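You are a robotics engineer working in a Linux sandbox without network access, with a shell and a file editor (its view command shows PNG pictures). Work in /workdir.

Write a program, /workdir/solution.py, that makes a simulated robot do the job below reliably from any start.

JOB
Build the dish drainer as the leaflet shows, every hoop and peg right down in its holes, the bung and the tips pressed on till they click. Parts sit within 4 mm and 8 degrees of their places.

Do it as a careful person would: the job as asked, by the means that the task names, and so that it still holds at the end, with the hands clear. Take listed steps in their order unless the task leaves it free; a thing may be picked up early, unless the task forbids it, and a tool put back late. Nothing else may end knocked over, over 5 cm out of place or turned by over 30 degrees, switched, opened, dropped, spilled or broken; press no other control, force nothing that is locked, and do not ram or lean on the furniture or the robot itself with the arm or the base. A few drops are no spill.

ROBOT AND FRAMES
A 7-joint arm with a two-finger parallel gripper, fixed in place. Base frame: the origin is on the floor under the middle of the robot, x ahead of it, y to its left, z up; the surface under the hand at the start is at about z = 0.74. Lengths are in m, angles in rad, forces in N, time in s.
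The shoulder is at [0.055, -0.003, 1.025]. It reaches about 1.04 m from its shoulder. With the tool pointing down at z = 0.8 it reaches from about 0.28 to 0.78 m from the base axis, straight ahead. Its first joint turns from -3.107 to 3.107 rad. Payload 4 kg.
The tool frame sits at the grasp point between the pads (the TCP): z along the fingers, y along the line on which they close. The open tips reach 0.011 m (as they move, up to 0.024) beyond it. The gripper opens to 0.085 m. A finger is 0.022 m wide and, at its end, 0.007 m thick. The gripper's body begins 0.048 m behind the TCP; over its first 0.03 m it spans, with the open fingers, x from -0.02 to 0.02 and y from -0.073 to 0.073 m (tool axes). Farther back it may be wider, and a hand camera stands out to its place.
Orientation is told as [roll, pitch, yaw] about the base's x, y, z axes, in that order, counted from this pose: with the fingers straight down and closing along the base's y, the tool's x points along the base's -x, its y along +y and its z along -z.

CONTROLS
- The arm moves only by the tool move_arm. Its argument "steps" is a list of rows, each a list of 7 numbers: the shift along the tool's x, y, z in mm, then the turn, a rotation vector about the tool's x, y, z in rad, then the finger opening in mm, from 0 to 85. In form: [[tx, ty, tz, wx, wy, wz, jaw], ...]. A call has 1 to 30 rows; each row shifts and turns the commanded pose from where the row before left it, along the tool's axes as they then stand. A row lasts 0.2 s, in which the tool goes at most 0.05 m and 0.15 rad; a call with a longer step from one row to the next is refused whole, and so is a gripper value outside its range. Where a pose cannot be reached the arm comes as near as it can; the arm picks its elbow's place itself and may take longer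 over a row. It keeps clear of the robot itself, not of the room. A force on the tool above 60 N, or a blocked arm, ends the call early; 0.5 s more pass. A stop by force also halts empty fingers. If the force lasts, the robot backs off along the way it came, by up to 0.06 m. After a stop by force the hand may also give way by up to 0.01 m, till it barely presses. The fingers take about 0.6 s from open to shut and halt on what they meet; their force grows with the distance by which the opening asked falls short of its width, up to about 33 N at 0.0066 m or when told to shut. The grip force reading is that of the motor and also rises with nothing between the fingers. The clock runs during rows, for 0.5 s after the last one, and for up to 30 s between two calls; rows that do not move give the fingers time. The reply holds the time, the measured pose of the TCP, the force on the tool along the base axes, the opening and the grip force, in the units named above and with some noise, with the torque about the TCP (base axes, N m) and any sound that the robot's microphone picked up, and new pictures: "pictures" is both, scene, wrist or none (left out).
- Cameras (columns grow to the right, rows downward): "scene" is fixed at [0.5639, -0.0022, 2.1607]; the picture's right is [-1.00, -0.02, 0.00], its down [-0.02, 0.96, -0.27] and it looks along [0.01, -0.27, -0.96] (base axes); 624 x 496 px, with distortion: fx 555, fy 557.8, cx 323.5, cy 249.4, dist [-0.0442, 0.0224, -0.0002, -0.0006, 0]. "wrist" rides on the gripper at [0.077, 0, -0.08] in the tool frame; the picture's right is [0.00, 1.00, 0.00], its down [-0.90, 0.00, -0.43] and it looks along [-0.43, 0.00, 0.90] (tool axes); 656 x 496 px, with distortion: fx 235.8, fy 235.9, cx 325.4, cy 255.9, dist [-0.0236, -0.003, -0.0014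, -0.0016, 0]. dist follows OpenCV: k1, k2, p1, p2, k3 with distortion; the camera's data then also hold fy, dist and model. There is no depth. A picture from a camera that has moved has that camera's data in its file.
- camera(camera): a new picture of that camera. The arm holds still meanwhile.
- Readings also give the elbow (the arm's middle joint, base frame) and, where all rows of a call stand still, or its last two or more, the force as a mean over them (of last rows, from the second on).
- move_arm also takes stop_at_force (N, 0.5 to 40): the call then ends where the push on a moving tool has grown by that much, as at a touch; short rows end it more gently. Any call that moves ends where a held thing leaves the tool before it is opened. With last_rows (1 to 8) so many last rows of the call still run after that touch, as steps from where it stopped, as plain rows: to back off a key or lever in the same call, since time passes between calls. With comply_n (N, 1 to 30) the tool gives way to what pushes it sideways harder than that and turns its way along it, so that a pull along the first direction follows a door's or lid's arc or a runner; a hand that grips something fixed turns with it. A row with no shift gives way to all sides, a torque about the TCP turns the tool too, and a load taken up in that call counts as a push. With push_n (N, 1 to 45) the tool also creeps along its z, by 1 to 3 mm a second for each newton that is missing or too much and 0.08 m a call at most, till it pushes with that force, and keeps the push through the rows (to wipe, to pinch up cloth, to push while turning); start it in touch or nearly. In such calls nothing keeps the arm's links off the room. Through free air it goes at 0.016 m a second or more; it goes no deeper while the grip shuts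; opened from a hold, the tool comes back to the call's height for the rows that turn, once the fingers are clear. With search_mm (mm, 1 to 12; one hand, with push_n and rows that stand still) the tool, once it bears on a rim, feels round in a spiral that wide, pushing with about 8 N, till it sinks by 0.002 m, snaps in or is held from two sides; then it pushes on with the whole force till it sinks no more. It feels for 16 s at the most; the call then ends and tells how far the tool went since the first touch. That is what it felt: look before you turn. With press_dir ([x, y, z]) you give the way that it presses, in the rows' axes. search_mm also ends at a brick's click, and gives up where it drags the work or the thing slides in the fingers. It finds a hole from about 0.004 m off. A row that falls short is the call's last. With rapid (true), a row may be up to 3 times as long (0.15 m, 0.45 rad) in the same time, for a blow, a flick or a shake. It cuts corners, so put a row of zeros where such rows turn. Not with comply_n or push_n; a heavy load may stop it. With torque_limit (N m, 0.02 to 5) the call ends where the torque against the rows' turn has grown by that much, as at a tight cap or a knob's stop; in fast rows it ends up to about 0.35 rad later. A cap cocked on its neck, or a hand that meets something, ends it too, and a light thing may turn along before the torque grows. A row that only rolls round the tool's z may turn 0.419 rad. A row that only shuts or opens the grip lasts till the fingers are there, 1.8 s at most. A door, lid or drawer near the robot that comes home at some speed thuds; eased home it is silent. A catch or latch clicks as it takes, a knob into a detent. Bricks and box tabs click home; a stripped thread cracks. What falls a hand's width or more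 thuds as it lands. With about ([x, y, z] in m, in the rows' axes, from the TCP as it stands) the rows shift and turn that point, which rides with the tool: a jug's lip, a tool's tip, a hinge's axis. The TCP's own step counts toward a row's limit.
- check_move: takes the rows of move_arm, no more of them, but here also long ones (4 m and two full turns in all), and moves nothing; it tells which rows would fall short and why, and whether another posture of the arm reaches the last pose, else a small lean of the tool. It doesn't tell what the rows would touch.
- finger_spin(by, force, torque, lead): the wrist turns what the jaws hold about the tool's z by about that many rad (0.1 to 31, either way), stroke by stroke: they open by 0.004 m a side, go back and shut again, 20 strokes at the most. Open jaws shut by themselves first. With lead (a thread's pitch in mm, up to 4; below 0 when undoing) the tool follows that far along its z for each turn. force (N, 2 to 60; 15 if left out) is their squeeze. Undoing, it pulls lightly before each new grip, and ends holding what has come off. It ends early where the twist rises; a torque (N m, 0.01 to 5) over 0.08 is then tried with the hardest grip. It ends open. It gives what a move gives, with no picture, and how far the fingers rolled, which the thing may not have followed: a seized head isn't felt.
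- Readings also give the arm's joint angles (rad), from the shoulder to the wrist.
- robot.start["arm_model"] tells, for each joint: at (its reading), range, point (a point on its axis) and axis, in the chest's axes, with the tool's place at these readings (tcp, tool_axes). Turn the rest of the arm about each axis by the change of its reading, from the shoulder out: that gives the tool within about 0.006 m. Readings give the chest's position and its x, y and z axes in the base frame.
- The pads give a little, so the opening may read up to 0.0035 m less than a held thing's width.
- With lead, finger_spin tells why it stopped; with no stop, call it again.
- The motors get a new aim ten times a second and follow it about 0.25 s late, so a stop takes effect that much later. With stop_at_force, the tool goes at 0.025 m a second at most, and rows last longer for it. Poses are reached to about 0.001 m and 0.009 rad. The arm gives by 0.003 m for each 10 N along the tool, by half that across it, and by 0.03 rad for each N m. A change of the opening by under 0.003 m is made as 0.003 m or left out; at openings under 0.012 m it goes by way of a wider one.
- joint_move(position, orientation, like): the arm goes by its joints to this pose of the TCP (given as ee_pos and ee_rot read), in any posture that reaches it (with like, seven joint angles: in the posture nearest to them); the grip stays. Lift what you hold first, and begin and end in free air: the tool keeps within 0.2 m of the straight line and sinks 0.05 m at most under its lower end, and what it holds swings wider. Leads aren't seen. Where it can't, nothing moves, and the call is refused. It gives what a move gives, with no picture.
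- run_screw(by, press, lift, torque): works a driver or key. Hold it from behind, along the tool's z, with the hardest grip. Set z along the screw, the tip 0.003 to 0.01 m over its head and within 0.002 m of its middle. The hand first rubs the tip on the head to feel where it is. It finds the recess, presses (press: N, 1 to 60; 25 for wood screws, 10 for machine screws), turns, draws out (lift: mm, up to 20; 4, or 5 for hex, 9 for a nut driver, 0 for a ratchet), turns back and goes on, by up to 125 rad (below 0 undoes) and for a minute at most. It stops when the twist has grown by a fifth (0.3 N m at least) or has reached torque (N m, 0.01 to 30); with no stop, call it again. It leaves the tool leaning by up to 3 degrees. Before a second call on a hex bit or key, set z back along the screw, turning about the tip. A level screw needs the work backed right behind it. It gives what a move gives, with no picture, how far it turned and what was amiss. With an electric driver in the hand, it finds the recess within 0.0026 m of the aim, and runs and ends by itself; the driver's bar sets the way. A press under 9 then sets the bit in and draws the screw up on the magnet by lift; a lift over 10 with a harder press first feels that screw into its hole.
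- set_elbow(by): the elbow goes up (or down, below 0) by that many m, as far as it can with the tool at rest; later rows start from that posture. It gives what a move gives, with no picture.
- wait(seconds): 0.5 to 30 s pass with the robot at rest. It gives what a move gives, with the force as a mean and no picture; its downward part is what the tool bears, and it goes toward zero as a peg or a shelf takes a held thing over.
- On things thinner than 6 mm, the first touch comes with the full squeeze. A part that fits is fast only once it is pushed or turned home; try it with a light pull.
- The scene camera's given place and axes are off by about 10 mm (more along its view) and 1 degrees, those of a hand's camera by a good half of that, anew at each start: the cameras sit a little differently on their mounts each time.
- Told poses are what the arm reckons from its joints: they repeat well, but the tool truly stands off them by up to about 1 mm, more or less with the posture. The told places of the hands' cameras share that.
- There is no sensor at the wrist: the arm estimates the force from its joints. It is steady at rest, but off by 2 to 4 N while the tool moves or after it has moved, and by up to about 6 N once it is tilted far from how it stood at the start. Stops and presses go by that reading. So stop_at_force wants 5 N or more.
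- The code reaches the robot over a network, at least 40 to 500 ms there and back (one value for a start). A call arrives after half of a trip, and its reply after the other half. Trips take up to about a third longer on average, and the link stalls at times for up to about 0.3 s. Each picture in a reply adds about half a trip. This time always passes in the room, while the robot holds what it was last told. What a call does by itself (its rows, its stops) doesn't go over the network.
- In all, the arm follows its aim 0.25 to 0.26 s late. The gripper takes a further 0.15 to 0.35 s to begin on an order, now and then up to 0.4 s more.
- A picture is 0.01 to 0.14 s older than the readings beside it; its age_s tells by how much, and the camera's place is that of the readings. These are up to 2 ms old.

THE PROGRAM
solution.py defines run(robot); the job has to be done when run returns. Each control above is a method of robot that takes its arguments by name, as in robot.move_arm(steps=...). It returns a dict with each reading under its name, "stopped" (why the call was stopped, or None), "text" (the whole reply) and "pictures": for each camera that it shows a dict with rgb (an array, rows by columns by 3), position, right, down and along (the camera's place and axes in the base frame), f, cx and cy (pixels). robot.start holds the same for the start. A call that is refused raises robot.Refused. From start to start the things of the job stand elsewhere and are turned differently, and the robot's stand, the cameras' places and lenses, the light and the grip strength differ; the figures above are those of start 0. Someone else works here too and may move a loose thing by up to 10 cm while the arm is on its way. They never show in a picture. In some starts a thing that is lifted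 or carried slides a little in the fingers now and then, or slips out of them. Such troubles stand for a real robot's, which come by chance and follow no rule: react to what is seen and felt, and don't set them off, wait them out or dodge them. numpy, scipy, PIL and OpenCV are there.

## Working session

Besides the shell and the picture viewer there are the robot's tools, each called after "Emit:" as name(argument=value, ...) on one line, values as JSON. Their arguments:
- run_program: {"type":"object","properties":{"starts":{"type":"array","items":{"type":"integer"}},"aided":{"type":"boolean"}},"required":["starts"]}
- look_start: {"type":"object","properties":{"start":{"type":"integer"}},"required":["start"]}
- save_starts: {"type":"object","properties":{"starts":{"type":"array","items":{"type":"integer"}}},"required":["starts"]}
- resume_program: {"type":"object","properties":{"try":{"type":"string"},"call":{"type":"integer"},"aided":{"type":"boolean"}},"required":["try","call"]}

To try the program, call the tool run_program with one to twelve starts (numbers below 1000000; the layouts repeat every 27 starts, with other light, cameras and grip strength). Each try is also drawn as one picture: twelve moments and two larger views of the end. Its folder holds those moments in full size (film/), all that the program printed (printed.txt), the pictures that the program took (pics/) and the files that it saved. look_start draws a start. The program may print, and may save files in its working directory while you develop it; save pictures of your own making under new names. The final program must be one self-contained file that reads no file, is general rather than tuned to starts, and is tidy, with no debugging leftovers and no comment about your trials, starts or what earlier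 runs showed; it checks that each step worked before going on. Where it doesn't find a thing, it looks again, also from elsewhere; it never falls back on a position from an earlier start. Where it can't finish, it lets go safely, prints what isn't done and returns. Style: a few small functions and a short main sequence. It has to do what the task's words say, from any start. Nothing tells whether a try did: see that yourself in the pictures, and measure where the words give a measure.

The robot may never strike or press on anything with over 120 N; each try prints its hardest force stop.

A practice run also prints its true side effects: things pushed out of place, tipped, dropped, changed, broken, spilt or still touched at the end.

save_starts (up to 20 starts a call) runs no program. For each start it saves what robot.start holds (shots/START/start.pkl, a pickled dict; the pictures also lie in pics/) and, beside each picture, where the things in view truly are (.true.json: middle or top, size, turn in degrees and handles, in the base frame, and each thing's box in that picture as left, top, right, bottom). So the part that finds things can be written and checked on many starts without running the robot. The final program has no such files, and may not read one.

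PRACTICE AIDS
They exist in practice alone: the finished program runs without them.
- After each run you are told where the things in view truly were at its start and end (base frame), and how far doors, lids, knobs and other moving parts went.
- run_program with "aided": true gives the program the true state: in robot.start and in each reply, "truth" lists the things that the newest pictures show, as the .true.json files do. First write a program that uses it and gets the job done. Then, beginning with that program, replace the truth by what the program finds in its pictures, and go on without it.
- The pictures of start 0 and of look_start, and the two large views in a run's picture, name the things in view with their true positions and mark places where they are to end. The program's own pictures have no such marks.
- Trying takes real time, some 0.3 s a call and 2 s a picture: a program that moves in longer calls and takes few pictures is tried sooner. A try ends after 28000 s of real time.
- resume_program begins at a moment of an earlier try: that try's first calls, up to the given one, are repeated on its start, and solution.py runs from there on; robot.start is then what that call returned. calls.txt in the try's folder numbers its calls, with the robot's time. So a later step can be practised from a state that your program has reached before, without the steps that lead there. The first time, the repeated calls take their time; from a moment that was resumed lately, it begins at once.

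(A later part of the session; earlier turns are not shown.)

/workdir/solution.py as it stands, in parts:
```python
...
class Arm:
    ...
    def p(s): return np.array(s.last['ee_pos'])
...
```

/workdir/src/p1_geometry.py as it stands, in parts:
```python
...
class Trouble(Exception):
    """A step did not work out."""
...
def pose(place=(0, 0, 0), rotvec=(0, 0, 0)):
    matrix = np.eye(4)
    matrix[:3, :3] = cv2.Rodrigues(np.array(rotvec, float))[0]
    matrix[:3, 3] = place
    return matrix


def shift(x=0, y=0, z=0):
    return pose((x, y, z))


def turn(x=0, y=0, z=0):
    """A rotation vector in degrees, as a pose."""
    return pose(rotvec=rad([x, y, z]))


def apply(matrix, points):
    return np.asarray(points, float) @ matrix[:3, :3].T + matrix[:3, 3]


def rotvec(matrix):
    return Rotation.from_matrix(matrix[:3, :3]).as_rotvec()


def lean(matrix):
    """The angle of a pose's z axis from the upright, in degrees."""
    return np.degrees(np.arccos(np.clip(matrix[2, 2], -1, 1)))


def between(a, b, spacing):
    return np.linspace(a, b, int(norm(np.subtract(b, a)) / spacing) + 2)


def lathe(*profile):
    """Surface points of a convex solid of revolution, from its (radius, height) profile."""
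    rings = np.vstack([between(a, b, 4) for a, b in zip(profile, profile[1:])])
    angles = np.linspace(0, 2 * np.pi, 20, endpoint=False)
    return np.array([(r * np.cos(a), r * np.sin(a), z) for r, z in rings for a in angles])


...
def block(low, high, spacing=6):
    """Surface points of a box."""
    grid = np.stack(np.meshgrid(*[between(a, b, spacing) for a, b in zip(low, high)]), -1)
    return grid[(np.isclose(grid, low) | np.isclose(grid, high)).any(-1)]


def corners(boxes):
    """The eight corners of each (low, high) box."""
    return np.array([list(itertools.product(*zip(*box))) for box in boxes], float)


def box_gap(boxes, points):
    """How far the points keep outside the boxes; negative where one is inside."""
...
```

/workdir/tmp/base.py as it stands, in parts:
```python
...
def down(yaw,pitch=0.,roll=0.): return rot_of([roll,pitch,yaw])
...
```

View /workdir/tmp/a.png

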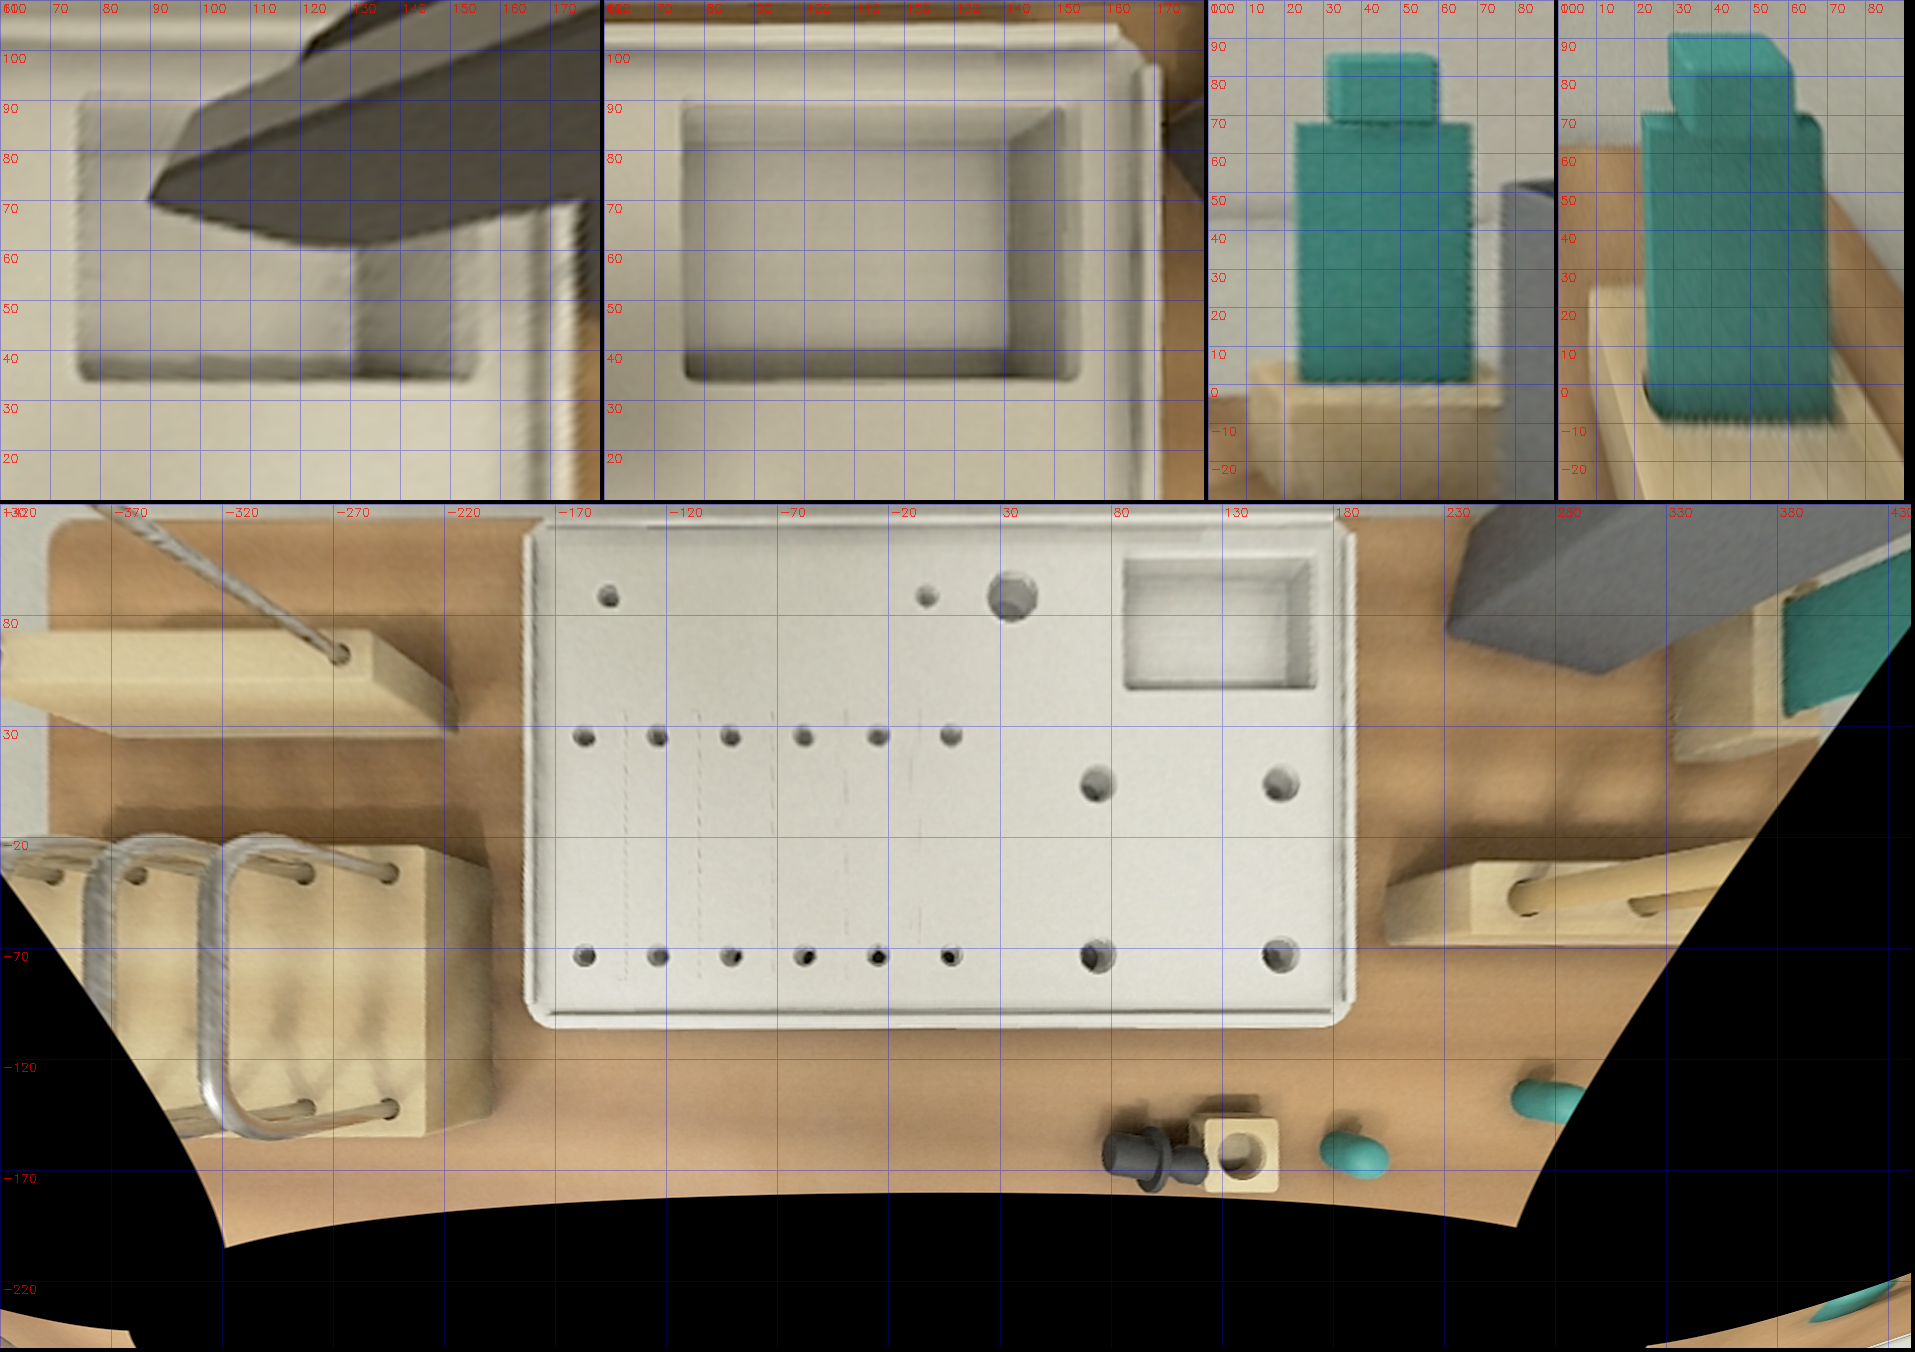

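```bash
cd /workdir/src; cat > p2_kit.py <<'E'

# ---------------------------------------------------------------- the kit
# The tray's frame: origin in the middle of its top, x along it to the right, y away from the robot.

TRAY_HEIGHT = 774
BOARD, TABLE = -24, -34
HOLES = np.array([(30, 72, 22), (-135, 72, 10), (-5, 72, 10)]
                 + [(-145 + 30 * i, y, 10) for y in (15, -75) for i in range(6)]
                 + [(x, y, 16) for y in (-5, -75) for x in (65, 140)], float)  # x, y, diameter
FIXTURES = np.array([
    [(-900, -265, -80), (570, 500, TABLE)], [(-400, -228, -80), (400, 124, BOARD)],
    [(-170, -105, -80), (170, 105, 0)],  # tray, then its four rims
    [(-170, -105, -80), (170, -100, 4)], [(-170, 100, -80), (170, 105, 4)],
    [(-170, -105, -80), (-165, 105, 4)], [(165, -105, -80), (170, 105, 4)],
    [(-369, 24, -80), (-211, 48, 21)], [(-388, -146, -80), (-196, -32, 17)],  # hoop racks
    [(203, -69, -80), (381, -39, 16)], [(333, 13, -80), (359, 79, 4)],  # peg and divider racks
    [(115, -175, -80), (145, -145, -8)],  # bung holder
    [(660, -600, -80), (900, 500, 900)],  # wall
], float)
LEAFLET = apply(shift(0, 115, TABLE) @ turn(x=-30), block((-330, 0, 0), (270, 1, 300), 14))
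TOOL_DOWN = turn(y=180)


def finger_reach(opening):
    """How far the fingertips stand beyond the TCP."""
    return 11 + 0.93 * (np.sqrt(57.2 ** 2 - (opening / 2 - 4.9) ** 2) - 43.1)


def hand_boxes(opening):
    """The hand as boxes in the tool's frame: the fingers tightly, the rest with a margin."""
    half, tip = opening / 2, finger_reach(opening)
    finger = [(11, half, half + 7.5, tip - 38, tip), (11, half, half + 14.5, tip - 45, tip - 7),
              (20, half, half + 35, tip - 62, tip - 39), (20, half / 2, min(half + 50, 77), tip - 82, tip - 62)]
    boxes = [[(-x, y0, z0), (x, y1, z1)] for x, y0, y1, z0, z1 in finger]
    boxes += [[(-x, -y1, z0), (x, -y0, z1)] for x, y0, y1, z0, z1 in finger]
    boxes += [[(-22, -30, -90), (22, 30, -46)], [(-22, -75, -95), (22, 75, -56)], [(-40, -42, -110), (40, 42, -62)],
              [(-66, -26, -126), (-30, 26, -76)], [(-50, -50, -340), (50, 50, -98)],
              [(40, -20, -128), (109, 20, -66)], [(40, -50, -175), (90, 50, -120)]]
    return np.array(boxes, float)


class Grip:
    """A way to hold a part. `tool` is the tool's pose in the part's frame; a firm grip bears a push."""

    def __init__(self, tool, width, spot, cost, firm):
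        self.tool, self.width, self.spot, self.cost, self.firm = tool, width, spot, cost, firm


def grips(point, width, spins, pitches=(0,), rolls=(0,), spots=((0, 12),), cost=0, firm=True):
    """Grips on `point`; a spot is where it lies on the pads: (to the side, in from the tips)."""
    found = []
    for spin, pitch, roll, (side, depth) in itertools.product(spins, pitches, rolls, spots):
        spot = (side, 0, finger_reach(width) - depth)
        tool = shift(*point) @ turn(z=spin) @ turn(x=roll) @ turn(y=pitch) @ TOOL_DOWN @ inv(shift(*spot))
        found.append(Grip(tool, width, spot, cost + abs(side) / 8 + max(0, 10 - depth) / 5, firm))
    return found


class Kind:
    """A kind of part: convex pieces in a frame with the origin at its foot and z up as it is fitted."""

    def __init__(self, name, pieces, paint, holds, entry, rests=(), spins=(0, 180), click=False):
        self.name, self.pieces, self.paint, self.spins, self.click = name, pieces, paint, spins, click
        self.entry = entry  # how far it slides into its seat
        self.points = np.vstack(pieces)
        self.boxes = np.array([(piece.min(0), piece.max(0)) for piece in pieces])
        self.middle = np.array([0, 0, self.points[:, 2].max() / 2])
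        self.grips = [g for g in holds if box_gap(hand_boxes(g.width + 3), apply(inv(g.tool), self.points)) > 0.9]
        self.rests = [self.resting(rest) for rest in rests]

    def resting(self, attitude):
        """The pose with this attitude on the plane z = 0, with the middle over the origin."""
        centred = attitude @ shift(*-self.middle)
        return shift(z=-apply(centred, self.points)[:, 2].min()) @ centred


def hoop(name, span, height):
    bend = [(span - 20 + 20 * np.cos(a), 0, height - 23 + 20 * np.sin(a)) for a in rad([0, 30, 60, 90])]
    side = [(span, 0, 0)] + bend
    path = side + [(-x, y, z) for x, y, z in side[::-1]]
    holds = grips((0, 0, height - 3), 6, (0, 180), rolls=range(-40, 41, 10))
    return Kind(name, [rod(a, b, 3) for a, b in zip(path, path[1:])], None, holds, entry=20)


ROUND, SLANTS = range(0, 360, 15), range(-30, 31, 10)
STEEP = [sign * pitch for pitch in (35, 45) for sign in (1, -1)]
ACROSS = [sign * pitch for pitch in (75, 90, 105) for sign in (1, -1)]
CORNERS = [(side, depth) for side in (-6, -3, 0, 3, 6) for depth in (3, 5, 7)]
TEAL, DARK = (-1, 1, 0), (-0.4, -0.4, -0.2)

TALL_HOOP, PLATE_HOOP = hoop('tall hoop', 65, 144), hoop('plate hoop', 45, 99)
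PEG = Kind('peg', [lathe((5, 0), (6, 1), (6, 108)), lathe((4, 108), (4, 119), (3, 120))], None,
           grips((0, 0, 98), 12, ROUND, SLANTS), entry=20, spins=ROUND)
DIVIDER = Kind('divider', [block((-1.5, -23, 0), (1.5, 23, 88)), block((-4, -14, 88), (4, 14, 106))], TEAL,
               grips((0, 0, 98), 8, (90, 270), range(-40, 41, 10), spots=[(0, 9)]), entry=86)
CUP = Kind('cup', [np.vstack([lathe((3, 0), (3, 90)) + (x, y, 0) for x in (-35, 35) for y in (-24, 24)]
                             + [block((-35, -27, 0), (35, 27, 90), 9), block((-38, -24, 0), (38, 24, 90), 9)])], DARK,
           grips((0, 0, 76), 54, (0, 180), SLANTS) + grips((0, 0, 76), 76, (90, 270), SLANTS, cost=0.5),
           entry=15, rests=[turn()])
BUNG = Kind('bung', [lathe((8, 0), (9, 1), (9, 16)), lathe((14, 16), (14, 20)), lathe((6, 20), (6, 28)),
                     lathe((6, 27), (8, 30), (8, 37), (6, 39))], DARK,
            grips((0, 0, 33), 16, ROUND, SLANTS, spots=[(0, 10), (0, 7)])
            + grips((0, 0, 33), 16, (0, 180), STEEP + ACROSS, spots=CORNERS, firm=False)
            + grips((0, 0, 6), 18, (0, 180), ACROSS, spots=CORNERS, firm=False)
            + grips((0, 0, 18), 28, (0, 180), ACROSS, spots=[(0, 8)], cost=1, firm=False),
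            entry=16, rests=[turn(), turn(y=90), turn(y=72), turn(y=108)], spins=ROUND, click=True)
TIP = Kind('tip', [lathe((9, 0), (9, 14), (8, 17.5), (6, 20), (3.5, 21))], TEAL,
           grips((0, 0, 8), 18, ROUND, range(-20, 21, 10), spots=[(0, 5), (0, 3)])
           + grips((0, 0, 10), 18, (0, 180), STEEP + ACROSS, spots=CORNERS, firm=False)
           + grips((0, 0, 7), 18, ROUND, (125, 135, 145), spots=CORNERS, firm=False),
           entry=12, rests=[turn(), turn(y=90), turn(y=180)], spins=ROUND, click=True)


class Part:
    """One part: `seat` is where it belongs and `rack` where it is packed, both in the tray's frame."""

    def __init__(self, kind, seat, rack=None):
        self.kind, self.seat, self.rack = kind, seat, rack
        self.pose, self.done = None, False

    def points(self):
        return apply(self.pose, self.kind.points)


def leaflet_steps():
    """The parts in the leaflet's order; among equals, so that none is carried over another."""
    pegs = [(65, -5), (65, -75), (140, -5), (140, -75)]
    steps = [Part(BUNG, shift(30, 72, -16)), Part(CUP, shift(115, 62, -15)),
             Part(DIVIDER, shift(115, 62, -11), shift(345.5, 46, -20)),
             Part(TALL_HOOP, shift(-70, 72, -20), shift(-290, 36, -20))]
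    steps += [Part(PLATE_HOOP, shift(5 - 30 * i, -30, -20) @ turn(z=90), shift(-212 - 32 * i, -89, -20) @ turn(z=90))
              for i in range(6)]
    steps += [Part(PEG, shift(x, y, -20), shift(223 + 46 * i, -54, -20)) for i, (x, y) in enumerate(pegs)]
    return steps + [Part(TIP, shift(x, y, 88)) for x, y in pegs]

E
cat > p3_camera.py <<'E'

# ---------------------------------------------------------------- pictures

class View:
    """A picture with its camera; `mount` corrects the camera's told pose."""

    def __init__(self, picture, tool=None, opening=85, mount=np.eye(4)):
        self.rgb = picture['rgb'].astype(np.float32)
        self.told = shift(*np.multiply(picture['position'], 1000))
        self.told[:3, :3] = np.transpose([picture['right'], picture['down'], picture['along']])
        self.focal = np.array([picture['f'], picture.get('fy', picture['f'])])
        self.centre = np.array([picture['cx'], picture['cy']])
        self.dist = np.array(picture.get('dist', np.zeros(5)), float)
        self.tool, self.opening = tool, opening
        self.mount(mount)

    def mount(self, correction):
        self.pose = self.told @ correction
        self.inverse = inv(self.pose)

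    def project(self, points):
        local = apply(self.inverse, points)
        depth = np.maximum(local[..., 2], 1)
        x, y = np.clip(local[..., 0] / depth, -2, 2), np.clip(local[..., 1] / depth, -2, 2)
        k1, k2, p1, p2, k3 = self.dist
        r = x * x + y * y
        bulge = 1 + np.polyval([k3, k2, k1, 0], np.minimum(r, 3.5))
        bent = (x * bulge + 2 * p1 * x * y + p2 * (r + 2 * x * x), y * bulge + p1 * (r + 2 * y * y) + 2 * p2 * x * y)
        return np.stack(bent, -1) * self.focal + self.centre

    def on_level(self, pixels, height):
        """Where the rays through the pixels meet a level plane."""
        unit = ((np.asarray(pixels, float) - self.centre) / self.focal).reshape(-1, 1, 2)
        flat = cv2.undistortPoints(unit, np.eye(3), self.dist).reshape(-1, 2)
        rays = np.c_[flat, np.ones(len(flat))] @ self.pose[:3, :3].T
        return self.pose[:3, 3] + rays * (height - self.pose[2, 3]) / np.minimum(rays[:, 2:], -1e-3)

    def silhouette(self, pieces):
        """The pixels that these convex pieces cover."""
        mask = np.zeros(self.rgb.shape[:2], np.uint8)
        for piece in pieces:
            hull = cv2.convexHull(np.round(self.project(piece) * 8).astype(np.int32))
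            cv2.fillConvexPoly(mask, hull, 1, shift=3)
        return mask


def sample(image, pixels):
    pixels = np.asarray(pixels, np.float32)
    return cv2.remap(image, pixels[..., 0], pixels[..., 1], cv2.INTER_LINEAR)


def hole_points(tray):
    return apply(tray, HOLES * (1, 1, 0))


def spot_tray(view):
    """The tray's rough pose from the pattern of its holes, or None."""
    grey = cv2.GaussianBlur(view.rgb.mean(2), (0, 0), 0.7)
    ground = cv2.morphologyEx(grey, cv2.MORPH_CLOSE, np.ones((13, 13), np.uint8))
    _, _, stats, centres = cv2.connectedComponentsWithStats((grey < 0.82 * ground).astype(np.uint8))
    small = (stats[:, 4] >= 3) & (stats[:, 2:4].max(1) < 22) & (stats[:, 4] > 0.45 * stats[:, 2] * stats[:, 3])
    if small.sum() < 12:
        return None
    spots = view.on_level(centres[small], TRAY_HEIGHT)[:, :2] @ (1, 1j)
    model = HOLES[:, :2] @ (1, 1j)
    best = (11, None)
    for a, b in ((3, 8), (9, 14), (4, 13), (7, 18), (10, 17), (1, 16)):
        lengths = np.abs(spots[:, None] - spots) / abs(model[b] - model[a])
        for i, j in np.argwhere(np.abs(lengths - 1) < 0.05):
            placed = spots[i] + (model - model[a]) * (spots[j] - spots[i]) / (model[b] - model[a])
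            hits = (np.abs(placed[:, None] - spots).min(1) < 3.5).sum()
            if hits > best[0]:
                best = (hits, placed)
    if best[1] is None:
        return None
    spin = np.angle(np.vdot(model - model.mean(), best[1] - best[1].mean()))
    origin = best[1].mean() - model.mean() * np.exp(1j * spin)
    return pose((origin.real, origin.imag, TRAY_HEIGHT), (0, 0, spin))


def hole_centre(view, guess, diameter):
    """The middle of an empty hole near `guess`, or None where it is not in plain view."""
    grid = np.stack([*np.meshgrid(*[np.linspace(-1.2, 1.2, 61)] * 2), np.zeros((61, 61))], -1)
    radius, basis = norm(grid, axis=-1), grid + (0, 0, 1)
    for limit in (1.0, 0.85, 0.7, 0.7):
        patch = sample(view.rgb, view.project(guess + grid * diameter)).mean(2) + 1
        ring = (radius > limit) & (radius < limit + 0.2)
        shade = patch / np.maximum(basis @ np.linalg.lstsq(basis[ring], patch[ring], rcond=None)[0], 1)
        weight = np.clip((0.96 - shade) / 0.1, 0, 1) * (radius < limit)
        if weight.sum() < 150:
            return None
        guess = guess + diameter * np.tensordot(weight, grid, 2) / weight.sum()
    size = 2 * np.sqrt(weight.sum() / np.pi) * 0.04
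    return guess if shade[ring].std() < 0.04 and 0.85 < size < 1.15 else None


def seen_holes(view, tray):
    """The numbers and the measured places of the holes in view."""
    found = [(i, hole_centre(view, point, HOLES[i, 2])) for i, point in enumerate(hole_points(tray))]
    found = [(i, point) for i, point in found if point is not None]
    return [i for i, _ in found], np.array([point for _, point in found]).reshape(-1, 3)


def adjust(views, tray):
    """Fits the camera's mount and the tray's pose to the holes seen from several sides."""
    def unpack(x):
        return pose(x[:3], x[3:6] / 200), tray @ pose(x[6:9], (0, 0, x[9] / 200))

    def errors(x):
        mount, placed = unpack(x)
        for view in views:
            view.mount(mount)
        misses = [view.project(hole_points(placed)[ids]) - pixels for view, ids, pixels in sightings]
        return np.r_[np.concatenate(misses).ravel(), x / 40]

    x = np.zeros(10)
    for view in views:
        view.mount(np.eye(4))
    for _ in range(4):
        holes = [(view, *seen_holes(view, unpack(x)[1])) for view in views]
        sightings = [(view, ids, view.project(points)) for view, ids, points in holes]
        x = least_squares(errors, x, loss='soft_l1', f_scale=0.5).x
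    if sum(len(ids) >= 6 for _, ids, _ in sightings) < 4 or np.median(np.abs(errors(x))) > 0.6:
        raise Trouble('the holes of the tray do not match')
    return unpack(x)

E
cat > p5_hand.py <<'E'

# ---------------------------------------------------------------- the arm

SHOULDER = np.array([55, -3, 1025])
UPPER_ARM, FOREARM, WRIST = 421, 314, 310
NEAREST, FARTHEST = 285, 716


def wrist_offset(tool):
    return tool[:3, 3] - WRIST * tool[:3, 2] - SHOULDER


def wrist_joints(tool):
    """The last two joint angles with the elbow up, or None out of comfortable reach."""
    offset = wrist_offset(tool)
    distance, out = norm(offset), norm(offset[:2])
    if not NEAREST <= distance <= FARTHEST or out < 150:
        return None
    dip = np.arccos((distance ** 2 + FOREARM ** 2 - UPPER_ARM ** 2) / (2 * distance * FOREARM))
    slope = np.arctan2(offset[2], out) - dip
    forearm = np.r_[offset[:2] / out * np.cos(slope), np.sin(slope)] @ tool[:3, :3]
    bend, twist = np.arccos(np.clip(forearm[2], -1, 1)), np.arctan2(-forearm[1], forearm[0])
    return (bend, twist) if 0.25 < bend < 1.95 and abs(twist) < 2.6 else None


def within_reach(tool):
    """The pose, moved level towards or away from the shoulder as far as the arm needs."""
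    offset = wrist_offset(tool)
    low, high = np.sqrt(np.maximum(np.array([NEAREST + 2, FARTHEST - 2]) ** 2 - offset[2] ** 2, 160 ** 2))
    out = norm(offset[:2])
    return shift(*offset[:2] * (np.clip(out, low, high) / out - 1)) @ tool


def heading_and_tilt(tool):
    """Splits an attitude into a turn about the upright and a tilt (a level rotation vector)."""
    axis = np.cross((0, 0, -1), tool[:3, 2])
    tilt = axis / max(norm(axis), 1e-9) * rad(lean(tool @ TOOL_DOWN))
    return rotvec(pose(rotvec=-tilt) @ tool @ TOOL_DOWN)[2], tilt


def glide(start, goal, step=30, long_way=False):
    """Poses in a straight line from start to goal, each within one row of the last."""
    (h0, t0), (h1, t1) = heading_and_tilt(start), heading_and_tilt(goal)
    spin = (h1 - h0 + np.pi) % (2 * np.pi) - np.pi
    spin -= long_way * np.sign(spin) * 2 * np.pi
    line = goal[:3, 3] - start[:3, 3]
    count = int(max(norm(line) / step, (abs(spin) + norm(t1 - t0)) / 0.13)) + 1
    return [pose(start[:3, 3] + s * line, t0 + s * (t1 - t0)) @ pose(rotvec=(0, 0, h0 + s * spin)) @ TOOL_DOWN
            for s in np.arange(1, count + 1) / count]


class Hand:
    """The arm and gripper. `aim` follows the commanded pose, `pose` is the measured one."""

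    def __init__(self, robot):
        self.robot, self.jaw, self.mount = robot, 85, np.eye(4)
        self.read(robot.start)
        self.aim = self.pose

    def read(self, reply):
        self.reply, self.width = reply, reply['gripper_width'] * 1000
        self.force = np.array(reply['ft_force'])
        attitude = Rotation.from_euler('xyz', reply['ee_rot']).as_rotvec()
        self.pose = pose(np.multiply(reply['ee_pos'], 1000), attitude) @ TOOL_DOWN

    def follow(self, poses, **options):
        """Goes through the poses; returns why the arm stopped early, or None."""
        for first in range(0, len(poses), 30):
            chain = [self.aim] + poses[first:first + 30]
            steps = [inv(a) @ b for a, b in zip(chain, chain[1:])]
            rows = [[*map(float, step[:3, 3]), *map(float, rotvec(step)), float(self.jaw)] for step in steps]
            self.read(self.robot.move_arm(steps=rows, **options))
            self.track(chain[-1])
            if self.reply['stopped']:
                return self.reply['stopped']
        return None

    def track(self, asked):
        """Estimates the commanded pose: the arm hunts round it a little and gives under a load."""
        load = self.force if norm(self.force) > 7 else np.zeros(3)
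        miss = inv(asked) @ shift(*-0.4 * load) @ self.pose
        gain = 1 if norm(miss[:3, 3]) > 1.3 else 0.2
        self.aim = asked @ pose(miss[:3, 3] * gain, rotvec(miss) * (gain if not load.any() else 0))

    def move(self, goal, step=30, **options):
        return self.follow(glide(self.aim, goal, step), **options)

    def open_to(self, opening):
        self.jaw = min(opening, 85)
        self.follow([self.aim])

    def look(self):
        self.read(self.robot.wait(seconds=0.5))
        picture = self.robot.camera(camera='wrist')['pictures']['wrist']
        return View(picture, self.pose, self.width, self.mount)

    def raise_elbow(self):
        if abs(self.reply['joint angles'][2]) > 0.6:
            self.read(self.robot.set_elbow(by=0.15))
            self.track(self.aim)

E
cat > p6_plan.py <<'E'

# ---------------------------------------------------------------- planning

def top_edges(low, high):
    ring = [(low[0], low[1]), (high[0], low[1]), (high[0], high[1]), (low[0], high[1]), (low[0], low[1])]
    return np.vstack([between((*a, high[2]), (*b, high[2]), 4) for a, b in zip(ring, ring[1:])])


EDGES = np.vstack([top_edges(*box) for box in FIXTURES[2:-1]] + [LEAFLET])


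class Room:
    """Everything that the hand and the part `moved` have to keep clear of."""

    def __init__(self, tray, parts, moved=None):
        self.to_tray = inv(tray)
        others = [part.points() for part in parts if part is not moved and part.pose is not None]
        points = np.vstack([apply(tray, EDGES)] + others)
        self.points = points[np.unique(np.round(points / 2), axis=0, return_index=True)[1]]

    def gap(self, frame, boxes):
        """The clearance of boxes given in `frame`."""
        local = apply(inv(frame), self.points)
        near = ((local > boxes[:, 0].min(0) - 15) & (local < boxes[:, 1].max(0) + 15)).all(1)
        tips = apply(self.to_tray @ frame, corners(boxes).reshape(-1, 3))
        return min(box_gap(boxes, local[near]), box_gap(FIXTURES, tips), 15)

    def access(self, tool, opening, lift):
        """The hand's clearance at a pose, backing off from it and lifting from it; -99 out of reach."""
        way = [tool, tool @ shift(z=-12), tool @ shift(z=-STAND_OFF), shift(z=lift) @ tool]
        if any(wrist_joints(step) is None for step in way):
            return -99
        boxes, least = hand_boxes(opening), 15
        for step in way:
            least = min(least, self.gap(step, boxes))
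            if least < 0:
                break
        return least

    def route(self, start, goal, opening, held=None):
        """The lowest clear way: up, across and down. `held` is a part's kind and its pose in the tool."""
        boxes = hand_boxes(opening)

        def gap(tool):
            return min(self.gap(tool, boxes), self.gap(tool @ held[1], held[0].boxes) if held else 15)

        need = min(gap(start) - 0.5, gap(goal) - 0.5, 12)
        best, low = (-np.inf, None), min(start[2, 3], goal[2, 3])
        for height, long_way in itertools.product(np.arange(low, 1100, 20), (False, True)):
            up, over = (within_reach(shift(z=max(0, height - end[2, 3])) @ end) for end in (start, goal))
            across = [within_reach(step) for step in glide(up, over, 22, long_way)]
            way = glide(start, up, 22) + across + glide(over, goal, 22)
            if any(wrist_joints(step) is None for step in way[1:-1]):
                continue
            spare = min(gap(step) - (12 if i in range(len(across)) and far(step, start, goal) else need)
                        for i, step in enumerate(way, len(across) + len(glide(over, goal, 22)) - len(way)))
            if spare >= 0:
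                return way
            best = max(best, (spare, way), key=lambda option: option[0])
        if best[0] < -9:
            raise Trouble('there is no clear way')
        return best[1]


STAND_OFF = 32


def far(step, *ends):
    return all(norm(step[:2, 3] - end[:2, 3]) > 30 for end in ends)


def strain(tool):
    """How awkward a pose is for the arm."""
    return lean(tool @ TOOL_DOWN) / 25 + abs(wrist_joints(tool)[1]) / 3


def best_carry(room, kind, start, goals, holds, sink):
    """The best (grip, opening, goal) to take a part from `start` to one of the goals, or None."""
    def rate(tool, opening, lift):
        if lean(tool @ TOOL_DOWN) > 58:
            return -99
        key = (*np.round(tool[:3].ravel(), 2), opening)
        if key not in rated:
            gap = room.access(tool, opening, lift)
            rated[key] = min(gap, 4) - strain(tool) if gap > 0.8 else -99
        return rated[key]

    rated, picks = {}, []
    for grip, slack in itertools.product(holds, (14, 7)):
        tool = start @ grip.tool
        if abs(tool[2, 1]) < 0.2 or kind.paint is None:
            opening = min(grip.width + slack, 85)
            picks.append((rate(tool, opening, 45) - grip.cost + slack / 10, grip, opening))
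    best = (-50, None)
    for score, grip, opening in sorted(picks, key=lambda pick: -pick[0]):
        if score + 4 <= best[0]:
            break
        for goal in goals:
            total = score + rate(goal @ grip.tool, min(grip.width + 8, 85), sink + 12)
            if total > best[0]:
                best = (total, (grip, opening, goal))
    return best[1]

E
python3 - <<'E'
import time
t=time.time()
exec(''.join(open(f'/workdir/src/{f}.py').read() for f in ('p1_geometry','p2_kit','p3_camera','p5_hand','p6_plan')))
print(time.time()-t,[(k.name,len(k.grips),len(k.points)) for k in (TALL_HOOP,PLATE_HOOP,PEG,DIVIDER,CUP,BUNG,TIP)])
import pickle
for i in range(27):
    s=pickle.load(open(f'/workdir/shots/{i}/start.pkl','rb'))
    out=[]
    for c in ('wrist','scene'):
        t=time.time(); T=spot_tray(View(s['pictures'][c]))
        out.append(None if T is None else (np.round(apply(turn(z=135),T[:3,3])[:2]).tolist(),round(np.degrees(rotvec(T)[2]),1)))
    tool=pose(np.multiply(s['ee_pos'],1000))@TOOL_DOWN
    print(i,out,round(time.time()-t,2),np.round(wrist_joints(tool) or (0,0),2),s['joint angles'][5:])
E
```

```text
0.6898097991943359 [('tall hoop', 18, 2240), ('plate hoop', 18, 1600), ('peg', 168, 720), ('divider', 18, 366), ('cup', 28, 2804), ('bung', 496, 420), ('tip', 1620, 220)]
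0 [([-55.0, 720.0], np.float64(-133.8)), ([-57.0, 706.0], np.float64(-133.8))] 0.03 [1.31 2.07] [1.309, -2.044]
1 [([-166.0, 577.0], np.float64(-134.8)), None] 0.05 [0 0] [1.407, -2.758]
2 [([-22.0, 583.0], np.float64(-134.6)), ([7.0, 587.0], np.float64(-133.5))] 0.05 [1.29 1.4 ] [1.293, -1.389]
3 [([-5.0, 609.0], np.float64(-135.5)), ([-6.0, 621.0], np.float64(-134.4))] 0.06 [1.29 1.67] [1.299, -1.655]
4 [([-55.0, 627.0], np.float64(-135.0)), ([-82.0, 635.0], np.float64(-135.0))] 0.02 [1.36 2.02] [1.36, -2.0]
5 [([-60.0, 722.0], np.float64(-135.1)), ([-57.0, 703.0], np.float64(-134.5))] 0.03 [1.34 2.4 ] [1.342, -2.361]
6 [([-14.0, 617.0], np.float64(-135.1)), ([-16.0, 600.0], np.float64(-136.4))] 0.03 [1.37 2.57] [1.386, -2.36]
7 [None, ([-67.0, 719.0], np.float64(-134.1))] 0.07 [1.35 1.56] [1.354, -1.541]
8 [([-102.0, 622.0], np.float64(-135.2)), ([-75.0, 643.0], np.float64(-133.8))] 0.03 [1.35 2.01] [1.351, -1.981]
9 [([-112.0, 571.0], np.float64(-134.3)), ([-108.0, 557.0], np.float64(-134.3))] 0.03 [1.26 2.17] [1.258, -2.14]
10 [([-57.0, 674.0], np.float64(-135.3)), ([-50.0, 697.0], np.float64(-134.4))] 0.03 [0 0] [1.398, -2.669]
11 [([-106.0, 624.0], np.float64(-134.4)), ([-93.0, 629.0], np.float64(-135.4))] 0.03 [0 0] [1.374, -2.674]
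12 [([-169.0, 623.0], np.float64(-135.3)), None] 0.02 [1.22 2.13] [1.216, -2.112]
13 [([-161.0, 625.0], np.float64(-134.3)), ([-155.0, 650.0], np.float64(-136.0))] 0.04 [0 0] [1.419, -2.728]
14 [([-115.0, 666.0], np.float64(-134.8)), ([-104.0, 666.0], np.float64(-134.9))] 0.03 [1.39 1.67] [1.391, -1.648]
15 [([-151.0, 614.0], np.float64(-135.3)), ([-145.0, 630.0], np.float64(-135.4))] 0.04 [1.47 1.8 ] [1.466, -1.775]
16 [([-57.0, 621.0], np.float64(-134.9)), ([-79.0, 618.0], np.float64(-135.4))] 0.03 [0 0] [1.293, -2.627]
17 [([-109.0, 574.0], np.float64(-135.7)), ([-123.0, 595.0], np.float64(-135.1))] 0.03 [1.28 1.93] [1.283, -1.92]
18 [([-61.0, 711.0], np.float64(-135.5)), ([-66.0, 726.0], np.float64(-135.0))] 0.05 [1.38 1.74] [1.379, -1.723]
19 [([-62.0, 621.0], np.float64(-135.3)), None] 0.03 [1.26 2.47] [1.26, -2.381]
20 [([-110.0, 665.0], np.float64(-135.3)), None] 0.02 [0 0] [1.424, -2.745]
21 [([-52.0, 614.0], np.float64(-134.8)), ([-66.0, 614.0], np.float64(-134.0))] 0.04 [1.45 1.88] [1.452, -1.852]
22 [([-63.0, 715.0], np.float64(-134.5)), ([-69.0, 704.0], np.float64(-135.7))] 0.03 [0 0] [1.421, -2.449]
23 [([-5.0, 624.0], np.float64(-134.4)), ([-20.0, 627.0], np.float64(-134.4))] 0.03 [1.34 1.64] [1.34, -1.621]
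24 [([-164.0, 566.0], np.float64(-134.6)), ([-132.0, 581.0], np.float64(-134.5))] 0.03 [1.42 2.36] [1.419, -2.335]
25 [([-55.0, 676.0], np.float64(-134.5)), ([-63.0, 679.0], np.float64(-135.2))] 0.03 [1.26 2.41] [1.253, -2.363]
26 [([43.0, 618.0], np.float64(-134.7)), ([48.0, 639.0], np.float64(-135.0))] 0.02 [1.5  2.04] [1.501, -1.913]
```

```bash
cd /workdir/src; cat > p4_fit.py <<'E'

# ---------------------------------------------------------------- finding parts in pictures

def hidden(view, points, solids):
    """Which points lie outside the picture or behind the hand or a solid; a solid is (frame, boxes)."""
    pixels = view.project(points)
    unseen = ((pixels < 4) | (pixels > np.array(view.rgb.shape[1::-1]) - 5)).any(1)
    for frame, boxes in solids + [(view.tool, hand_boxes(view.opening)[:11])]:
        eye, ends = apply(inv(frame), view.pose[:3, 3]), apply(inv(frame), points)
        rays = ends - eye + 1e-9
        low, high = (boxes[:, 0, None] - eye) / rays, (boxes[:, 1, None] - eye) / rays
        enter, leave = np.minimum(low, high).max(-1), np.maximum(low, high).min(-1)
        unseen |= ((enter < leave) & (leave > 0) & (enter < 1 - 1.5 / norm(rays, axis=1))).any(0)
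    return unseen


def outline(view, kind, placed, solids):
    """Visible points on a part's outline (in its own frame) and their outward normals in the picture."""
    points, normals, hulls = [], [], []
    for piece in kind.pieces:
        pixels = view.project(apply(placed, piece))
        ring = cv2.convexHull(pixels.astype(np.float32), returnPoints=False)[:, 0]
        ring = np.r_[ring, ring[0]]
        sides = np.diff(pixels[ring], axis=0)
        lengths = norm(sides, axis=1) + 1e-9
        run, outward = np.r_[0, np.cumsum(lengths)], sides[:, ::-1] * (1, -1) / lengths[:, None]
        marks = np.arange(0.01, run[-1], max(2, run[-1] / 120))
        points.append(np.transpose([np.interp(marks, run, axis) for axis in piece[ring].T]))
        normals.append(outward[np.searchsorted(run, marks) - 1])
        hulls.append((outward, (outward * pixels[ring[:-1]]).sum(1)))
    points, normals = np.vstack(points), np.vstack(normals)
    beyond = view.project(apply(placed, points)) + normals
    covered = np.any([(beyond @ outward.T < offsets).all(1) for outward, offsets in hulls], axis=0)
    keep = ~covered & ~hidden(view, apply(placed, points), solids)
    return points[keep], normals[keep]


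def nearest_edges(view, pixels, normals, paint, reach):
    """For each pixel, how far out along its normal the part's edge lies, and how clear it is (0 to 1)."""
    steps = np.arange(-reach - 1, reach + 1.01, 0.5)
    colours = sample(view.rgb, pixels[:, None] + steps[:, None] * normals[:, None])
    change = (colours[:, :-3] - colours[:, 3:]) / (colours.mean((1, 2))[:, None, None] + 20)
    contrast = np.maximum(change @ paint, 0) if paint else norm(change, axis=-1) / 1.7
    steps = steps[:-3] + 0.75
    peak = (contrast * np.exp(-0.5 * (steps / reach) ** 2))[:, 1:-1].argmax(1) + 1
    before, top, after = (contrast[np.arange(len(peak)), peak + k] for k in (-1, 0, 1))
    nudge = np.clip(0.5 * (after - before) / np.maximum(2 * top - before - after, 1e-6), -1, 1)
    return steps[peak] + nudge * 0.5, np.clip(top / 0.08 - 0.3, 0, 1)


def fit(kind, prior, pivot, spread, views, solids, reaches=(6, 4, 2.5, 2), carried=False):
    """Fits a part's outline to the edges in the views. Returns its pose and the share of the outline found.

    The part may leave `prior` by about `spread` (three mm, three degrees) along the axes of `pivot`.
    If it is `carried`, these poses are in the tool's frame.
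    """
    def placed(x, view=None):
        own = pivot @ pose(x[:3], rad(x[3:])) @ inv(pivot) @ prior
        return view.tool @ own if carried and view else own

    x, spread, support = np.zeros(6), np.array(spread, float), 0
    for reach in reaches:
        normal, pull, found, total = np.diag(1 / spread ** 2), -x / spread ** 2, 0, 0
        for view in views:
            points, normals = outline(view, kind, placed(x, view), solids)
            if len(points) < 6:
                continue
            pixels = view.project(apply(placed(x, view), points))
            offsets, clear = nearest_edges(view, pixels, normals, kind.paint, reach)
            moved = [view.project(apply(placed(x + 0.1 * axis, view), points)) for axis in np.eye(6)]
            slopes = ((np.array(moved) - pixels) * normals).sum(-1) / 0.1
            weights = clear / (1 + (3 * offsets / reach) ** 2) * min(1, 25 / len(points)) / 0.4 ** 2
            normal, pull = normal + slopes * weights @ slopes.T, pull + slopes * weights @ offsets
            found, total = found + (clear * np.exp(-0.5 * (offsets / 0.8) ** 2)).sum(), total + len(points)
        x, support = x + np.linalg.solve(normal, pull), found / max(total, 25)
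    return placed(x), support


def ground(tray, point):
    """The height of the table, the board or the tray under a point."""
    x, y, _ = apply(inv(tray), point)
    tops = [high[2] for low, high in FIXTURES[:3] if low[0] < x < high[0] and low[1] < y < high[1]]
    return tray[2, 3] + max(tops, default=TABLE)


def fit_resting(kind, prior, views, solids, reaches=(6, 4, 2.5, 2), freedom=8):
    """Fits a part that rests on something: it may shift and spin, and rock a little."""
    pivot = pose(apply(prior, kind.middle), (0, 0, np.arctan2(-prior[0, 1], prior[1, 1])))
    rock = 5 if kind is BUNG and lean(prior) > 45 else 1
    return fit(kind, prior, pivot, (freedom, freedom, 1.5, 1, rock, 2 * freedom), views, solids, reaches)


def identify(kind, point, views, tray, solids):
    """How a part lies near `point`: the best of all its resting poses, and the share of its outline found."""
    guesses = []
    for rest in kind.rests:
        symmetric = kind.spins is ROUND and not 45 < lean(rest) < 135
        for spin in range(0, 1 if symmetric else 360, 30):
            guess = shift(*point[:2], ground(tray, point)) @ turn(z=spin) @ rest
            guesses.append(fit_resting(kind, guess, views, solids, (12, 8, 5, 3), 15))
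    guesses.sort(key=lambda guess: -guess[1])
    return max((fit_resting(kind, guess, views, solids, (3, 2, 2, 2)) for guess, _ in guesses[:5]),
               key=lambda guess: guess[1])

E
cat > build.py <<'E'
import sys,glob
code=''.join(open(f).read() for f in sorted(glob.glob('/workdir/src/p[0-9]*.py')))
if __name__=='__main__':
    extra=''.join(open('/workdir/src/'+f).read() for f in sys.argv[1:])
    open('/workdir/solution.py','w').write(code.rstrip('\n')+'\n'+('\n\n'+extra if extra else ''))
E
cat > /workdir/tmp/lib.py <<'E'
import sys,pickle,time,glob
sys.path.insert(0,'/workdir/src')
import build
exec(build.code)
np.set_printoptions(precision=2,suppress=True,linewidth=160)
def oldview(run,f,mount=np.eye(4)):
    d=pickle.load(open(f'/workdir/runs/{run}/{f}.pkl','rb'))
    T=shift(*d['p']*1000);T[:3,:3]=d['R']
    return View(d['pic'],T,d['last']['gripper_width']*1000,mount)
def overlay(view,kind,T,solids=[],size=300,pad=12):
    pts,nr=outline(view,kind,T,solids); px=view.project(apply(T,kind.points))
    lo,hi=px.min(0)-pad,px.max(0)+pad; c=(lo+hi)/2; s=size/(hi-lo).max()
    M=np.array([[s,0,size/2-s*c[0]],[0,s,size/2-s*c[1]]])
    im=cv2.warpAffine(view.rgb,M,(size,size),flags=cv2.INTER_CUBIC)
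    im=(255*(np.clip(im,0,255)/255)**0.75).astype(np.uint8)[...,::-1].copy()
    for q in view.project(apply(T,pts)): cv2.circle(im,tuple(np.round(M@np.r_[q,1]).astype(int).tolist()),1,(0,0,255),-1)
    return im
def sheet(ims,cols,name='/workdir/tmp/a.png'):
    ims=list(ims)
    while len(ims)%cols: ims.append(ims[0]*0)
    cv2.imwrite(name,np.vstack([np.hstack(ims[i:i+cols]) for i in range(0,len(ims),cols)]))
def label(im,t):
    cv2.putText(im,t,(3,14),0,0.45,(0,255,255),1); return im
def desc(T,tray=np.eye(4)):
    L=inv(tray)@T; return f"{np.round(L[:3,3],1)} lean {lean(L):.1f} dir {np.degrees(np.arctan2(L[1,2],L[0,2])):.0f} spin {np.degrees(np.arctan2(-L[0,1],L[1,1])):.1f}"
E
cd /workdir/tmp; cat > t10.py <<'E'
from lib import *
ims=[]
for s,items in ((4,[(BUNG,(55,-150),'p0 p1'),(TIP,(135,-133),'p0 p1'),(TIP,(462,-130),'p3 p4'),(CUP,(271,44),'p5 c0 p2'),(TIP,(318,-128),'p3 p4')]),(10,[(BUNG,(92,-160),'p0 p1'),(TIP,(432,-110),'p3 p4'),(CUP,(271,87),'p5 c0 p2')]),(15,[(BUNG,(130,-160),'p0 p1'),(TIP,(445,-190),'p3 p4'),(CUP,(259,-7),'p5 c0 p2'),(DIVIDER,(345.5,46),'p5 c7')])):
    run=f'006_start{s}'
    V=[oldview(run,f'c{k}') for k in range(8)]
    t=time.time(); mount,tray=adjust(V,spot_tray(V[0])); print(s,mount[:3,3],tray[:3,3],time.time()-t)
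    solids=[(tray,FIXTURES)]
    for kind,xy,names in items:
        vs=[oldview(run,n,mount) for n in names.split()]
        t=time.time()
        if kind is DIVIDER: T,sup=fit(kind,tray@shift(*xy,-20),tray@shift(*xy,-10),(1,1,1,2,3,2),vs,solids)
        else: T,sup=identify(kind,apply(tray,(*xy,0)),vs,tray,solids)
        print('  ',kind.name,desc(T,tray),round(sup,2),round(time.time()-t,1))
        ims+=[label(overlay(v,kind,T,solids),f'{s} {sup:.2f}') for v in vs[:2]]
sheet(ims,6)
E
python3 t10.py
```

```text
4 [1.54 0.47 7.04] [ 482.01 -397.05  774.06] 0.9734337329864502
   bung [  48.9 -125.9   -9.3] lean 92.8 dir -60 spin -60.3 0.81 0.4
   tip [ 136.1 -133.5  -10.1] lean 173.5 dir 65 spin 146.9 0.87 0.1
   tip [ 458.8 -107.4  -36.1] lean 3.6 dir -32 spin 148.6 0.87 0.1
   cup [274.5  44.3 -25.2] lean 1.3 dir -176 spin 156.8 0.43 0.2
   tip [ 318.6 -126.7  -24.8] lean 2.8 dir -56 spin 135.9 0.9 0.1
10 [ 1.9  -0.51  5.28] [ 517.42 -431.07  773.94] 0.8893992900848389
   bung [  73.7 -159.3   -7.2] lean 91.1 dir -8 spin -7.6 0.69 0.5
   tip [ 432.  -107.7  -14.8] lean 176.9 dir 71 spin 131.3 0.9 0.1
   cup [271.7  86.9 -25.1] lean 0.3 dir -176 spin -14.3 0.77 0.3
15 [ 0.93  2.84 -3.05] [ 552.12 -325.42  774.18] 0.9607114791870117
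   bung [ 131.3 -158.8  -23.7] lean 1.9 dir 95 spin 136.6 0.74 0.5
   tip [ 436.6 -188.3  -23.9] lean 89.8 dir 10 spin 10.3 0.14 0.1
   cup [257.8  -0.6 -29.4] lean 3.5 dir -78 spin 172.8 0.37 0.3
   divider [343.7  45.7 -19.4] lean 1.2 dir -9 spin -2.9 0.6 0.0
```

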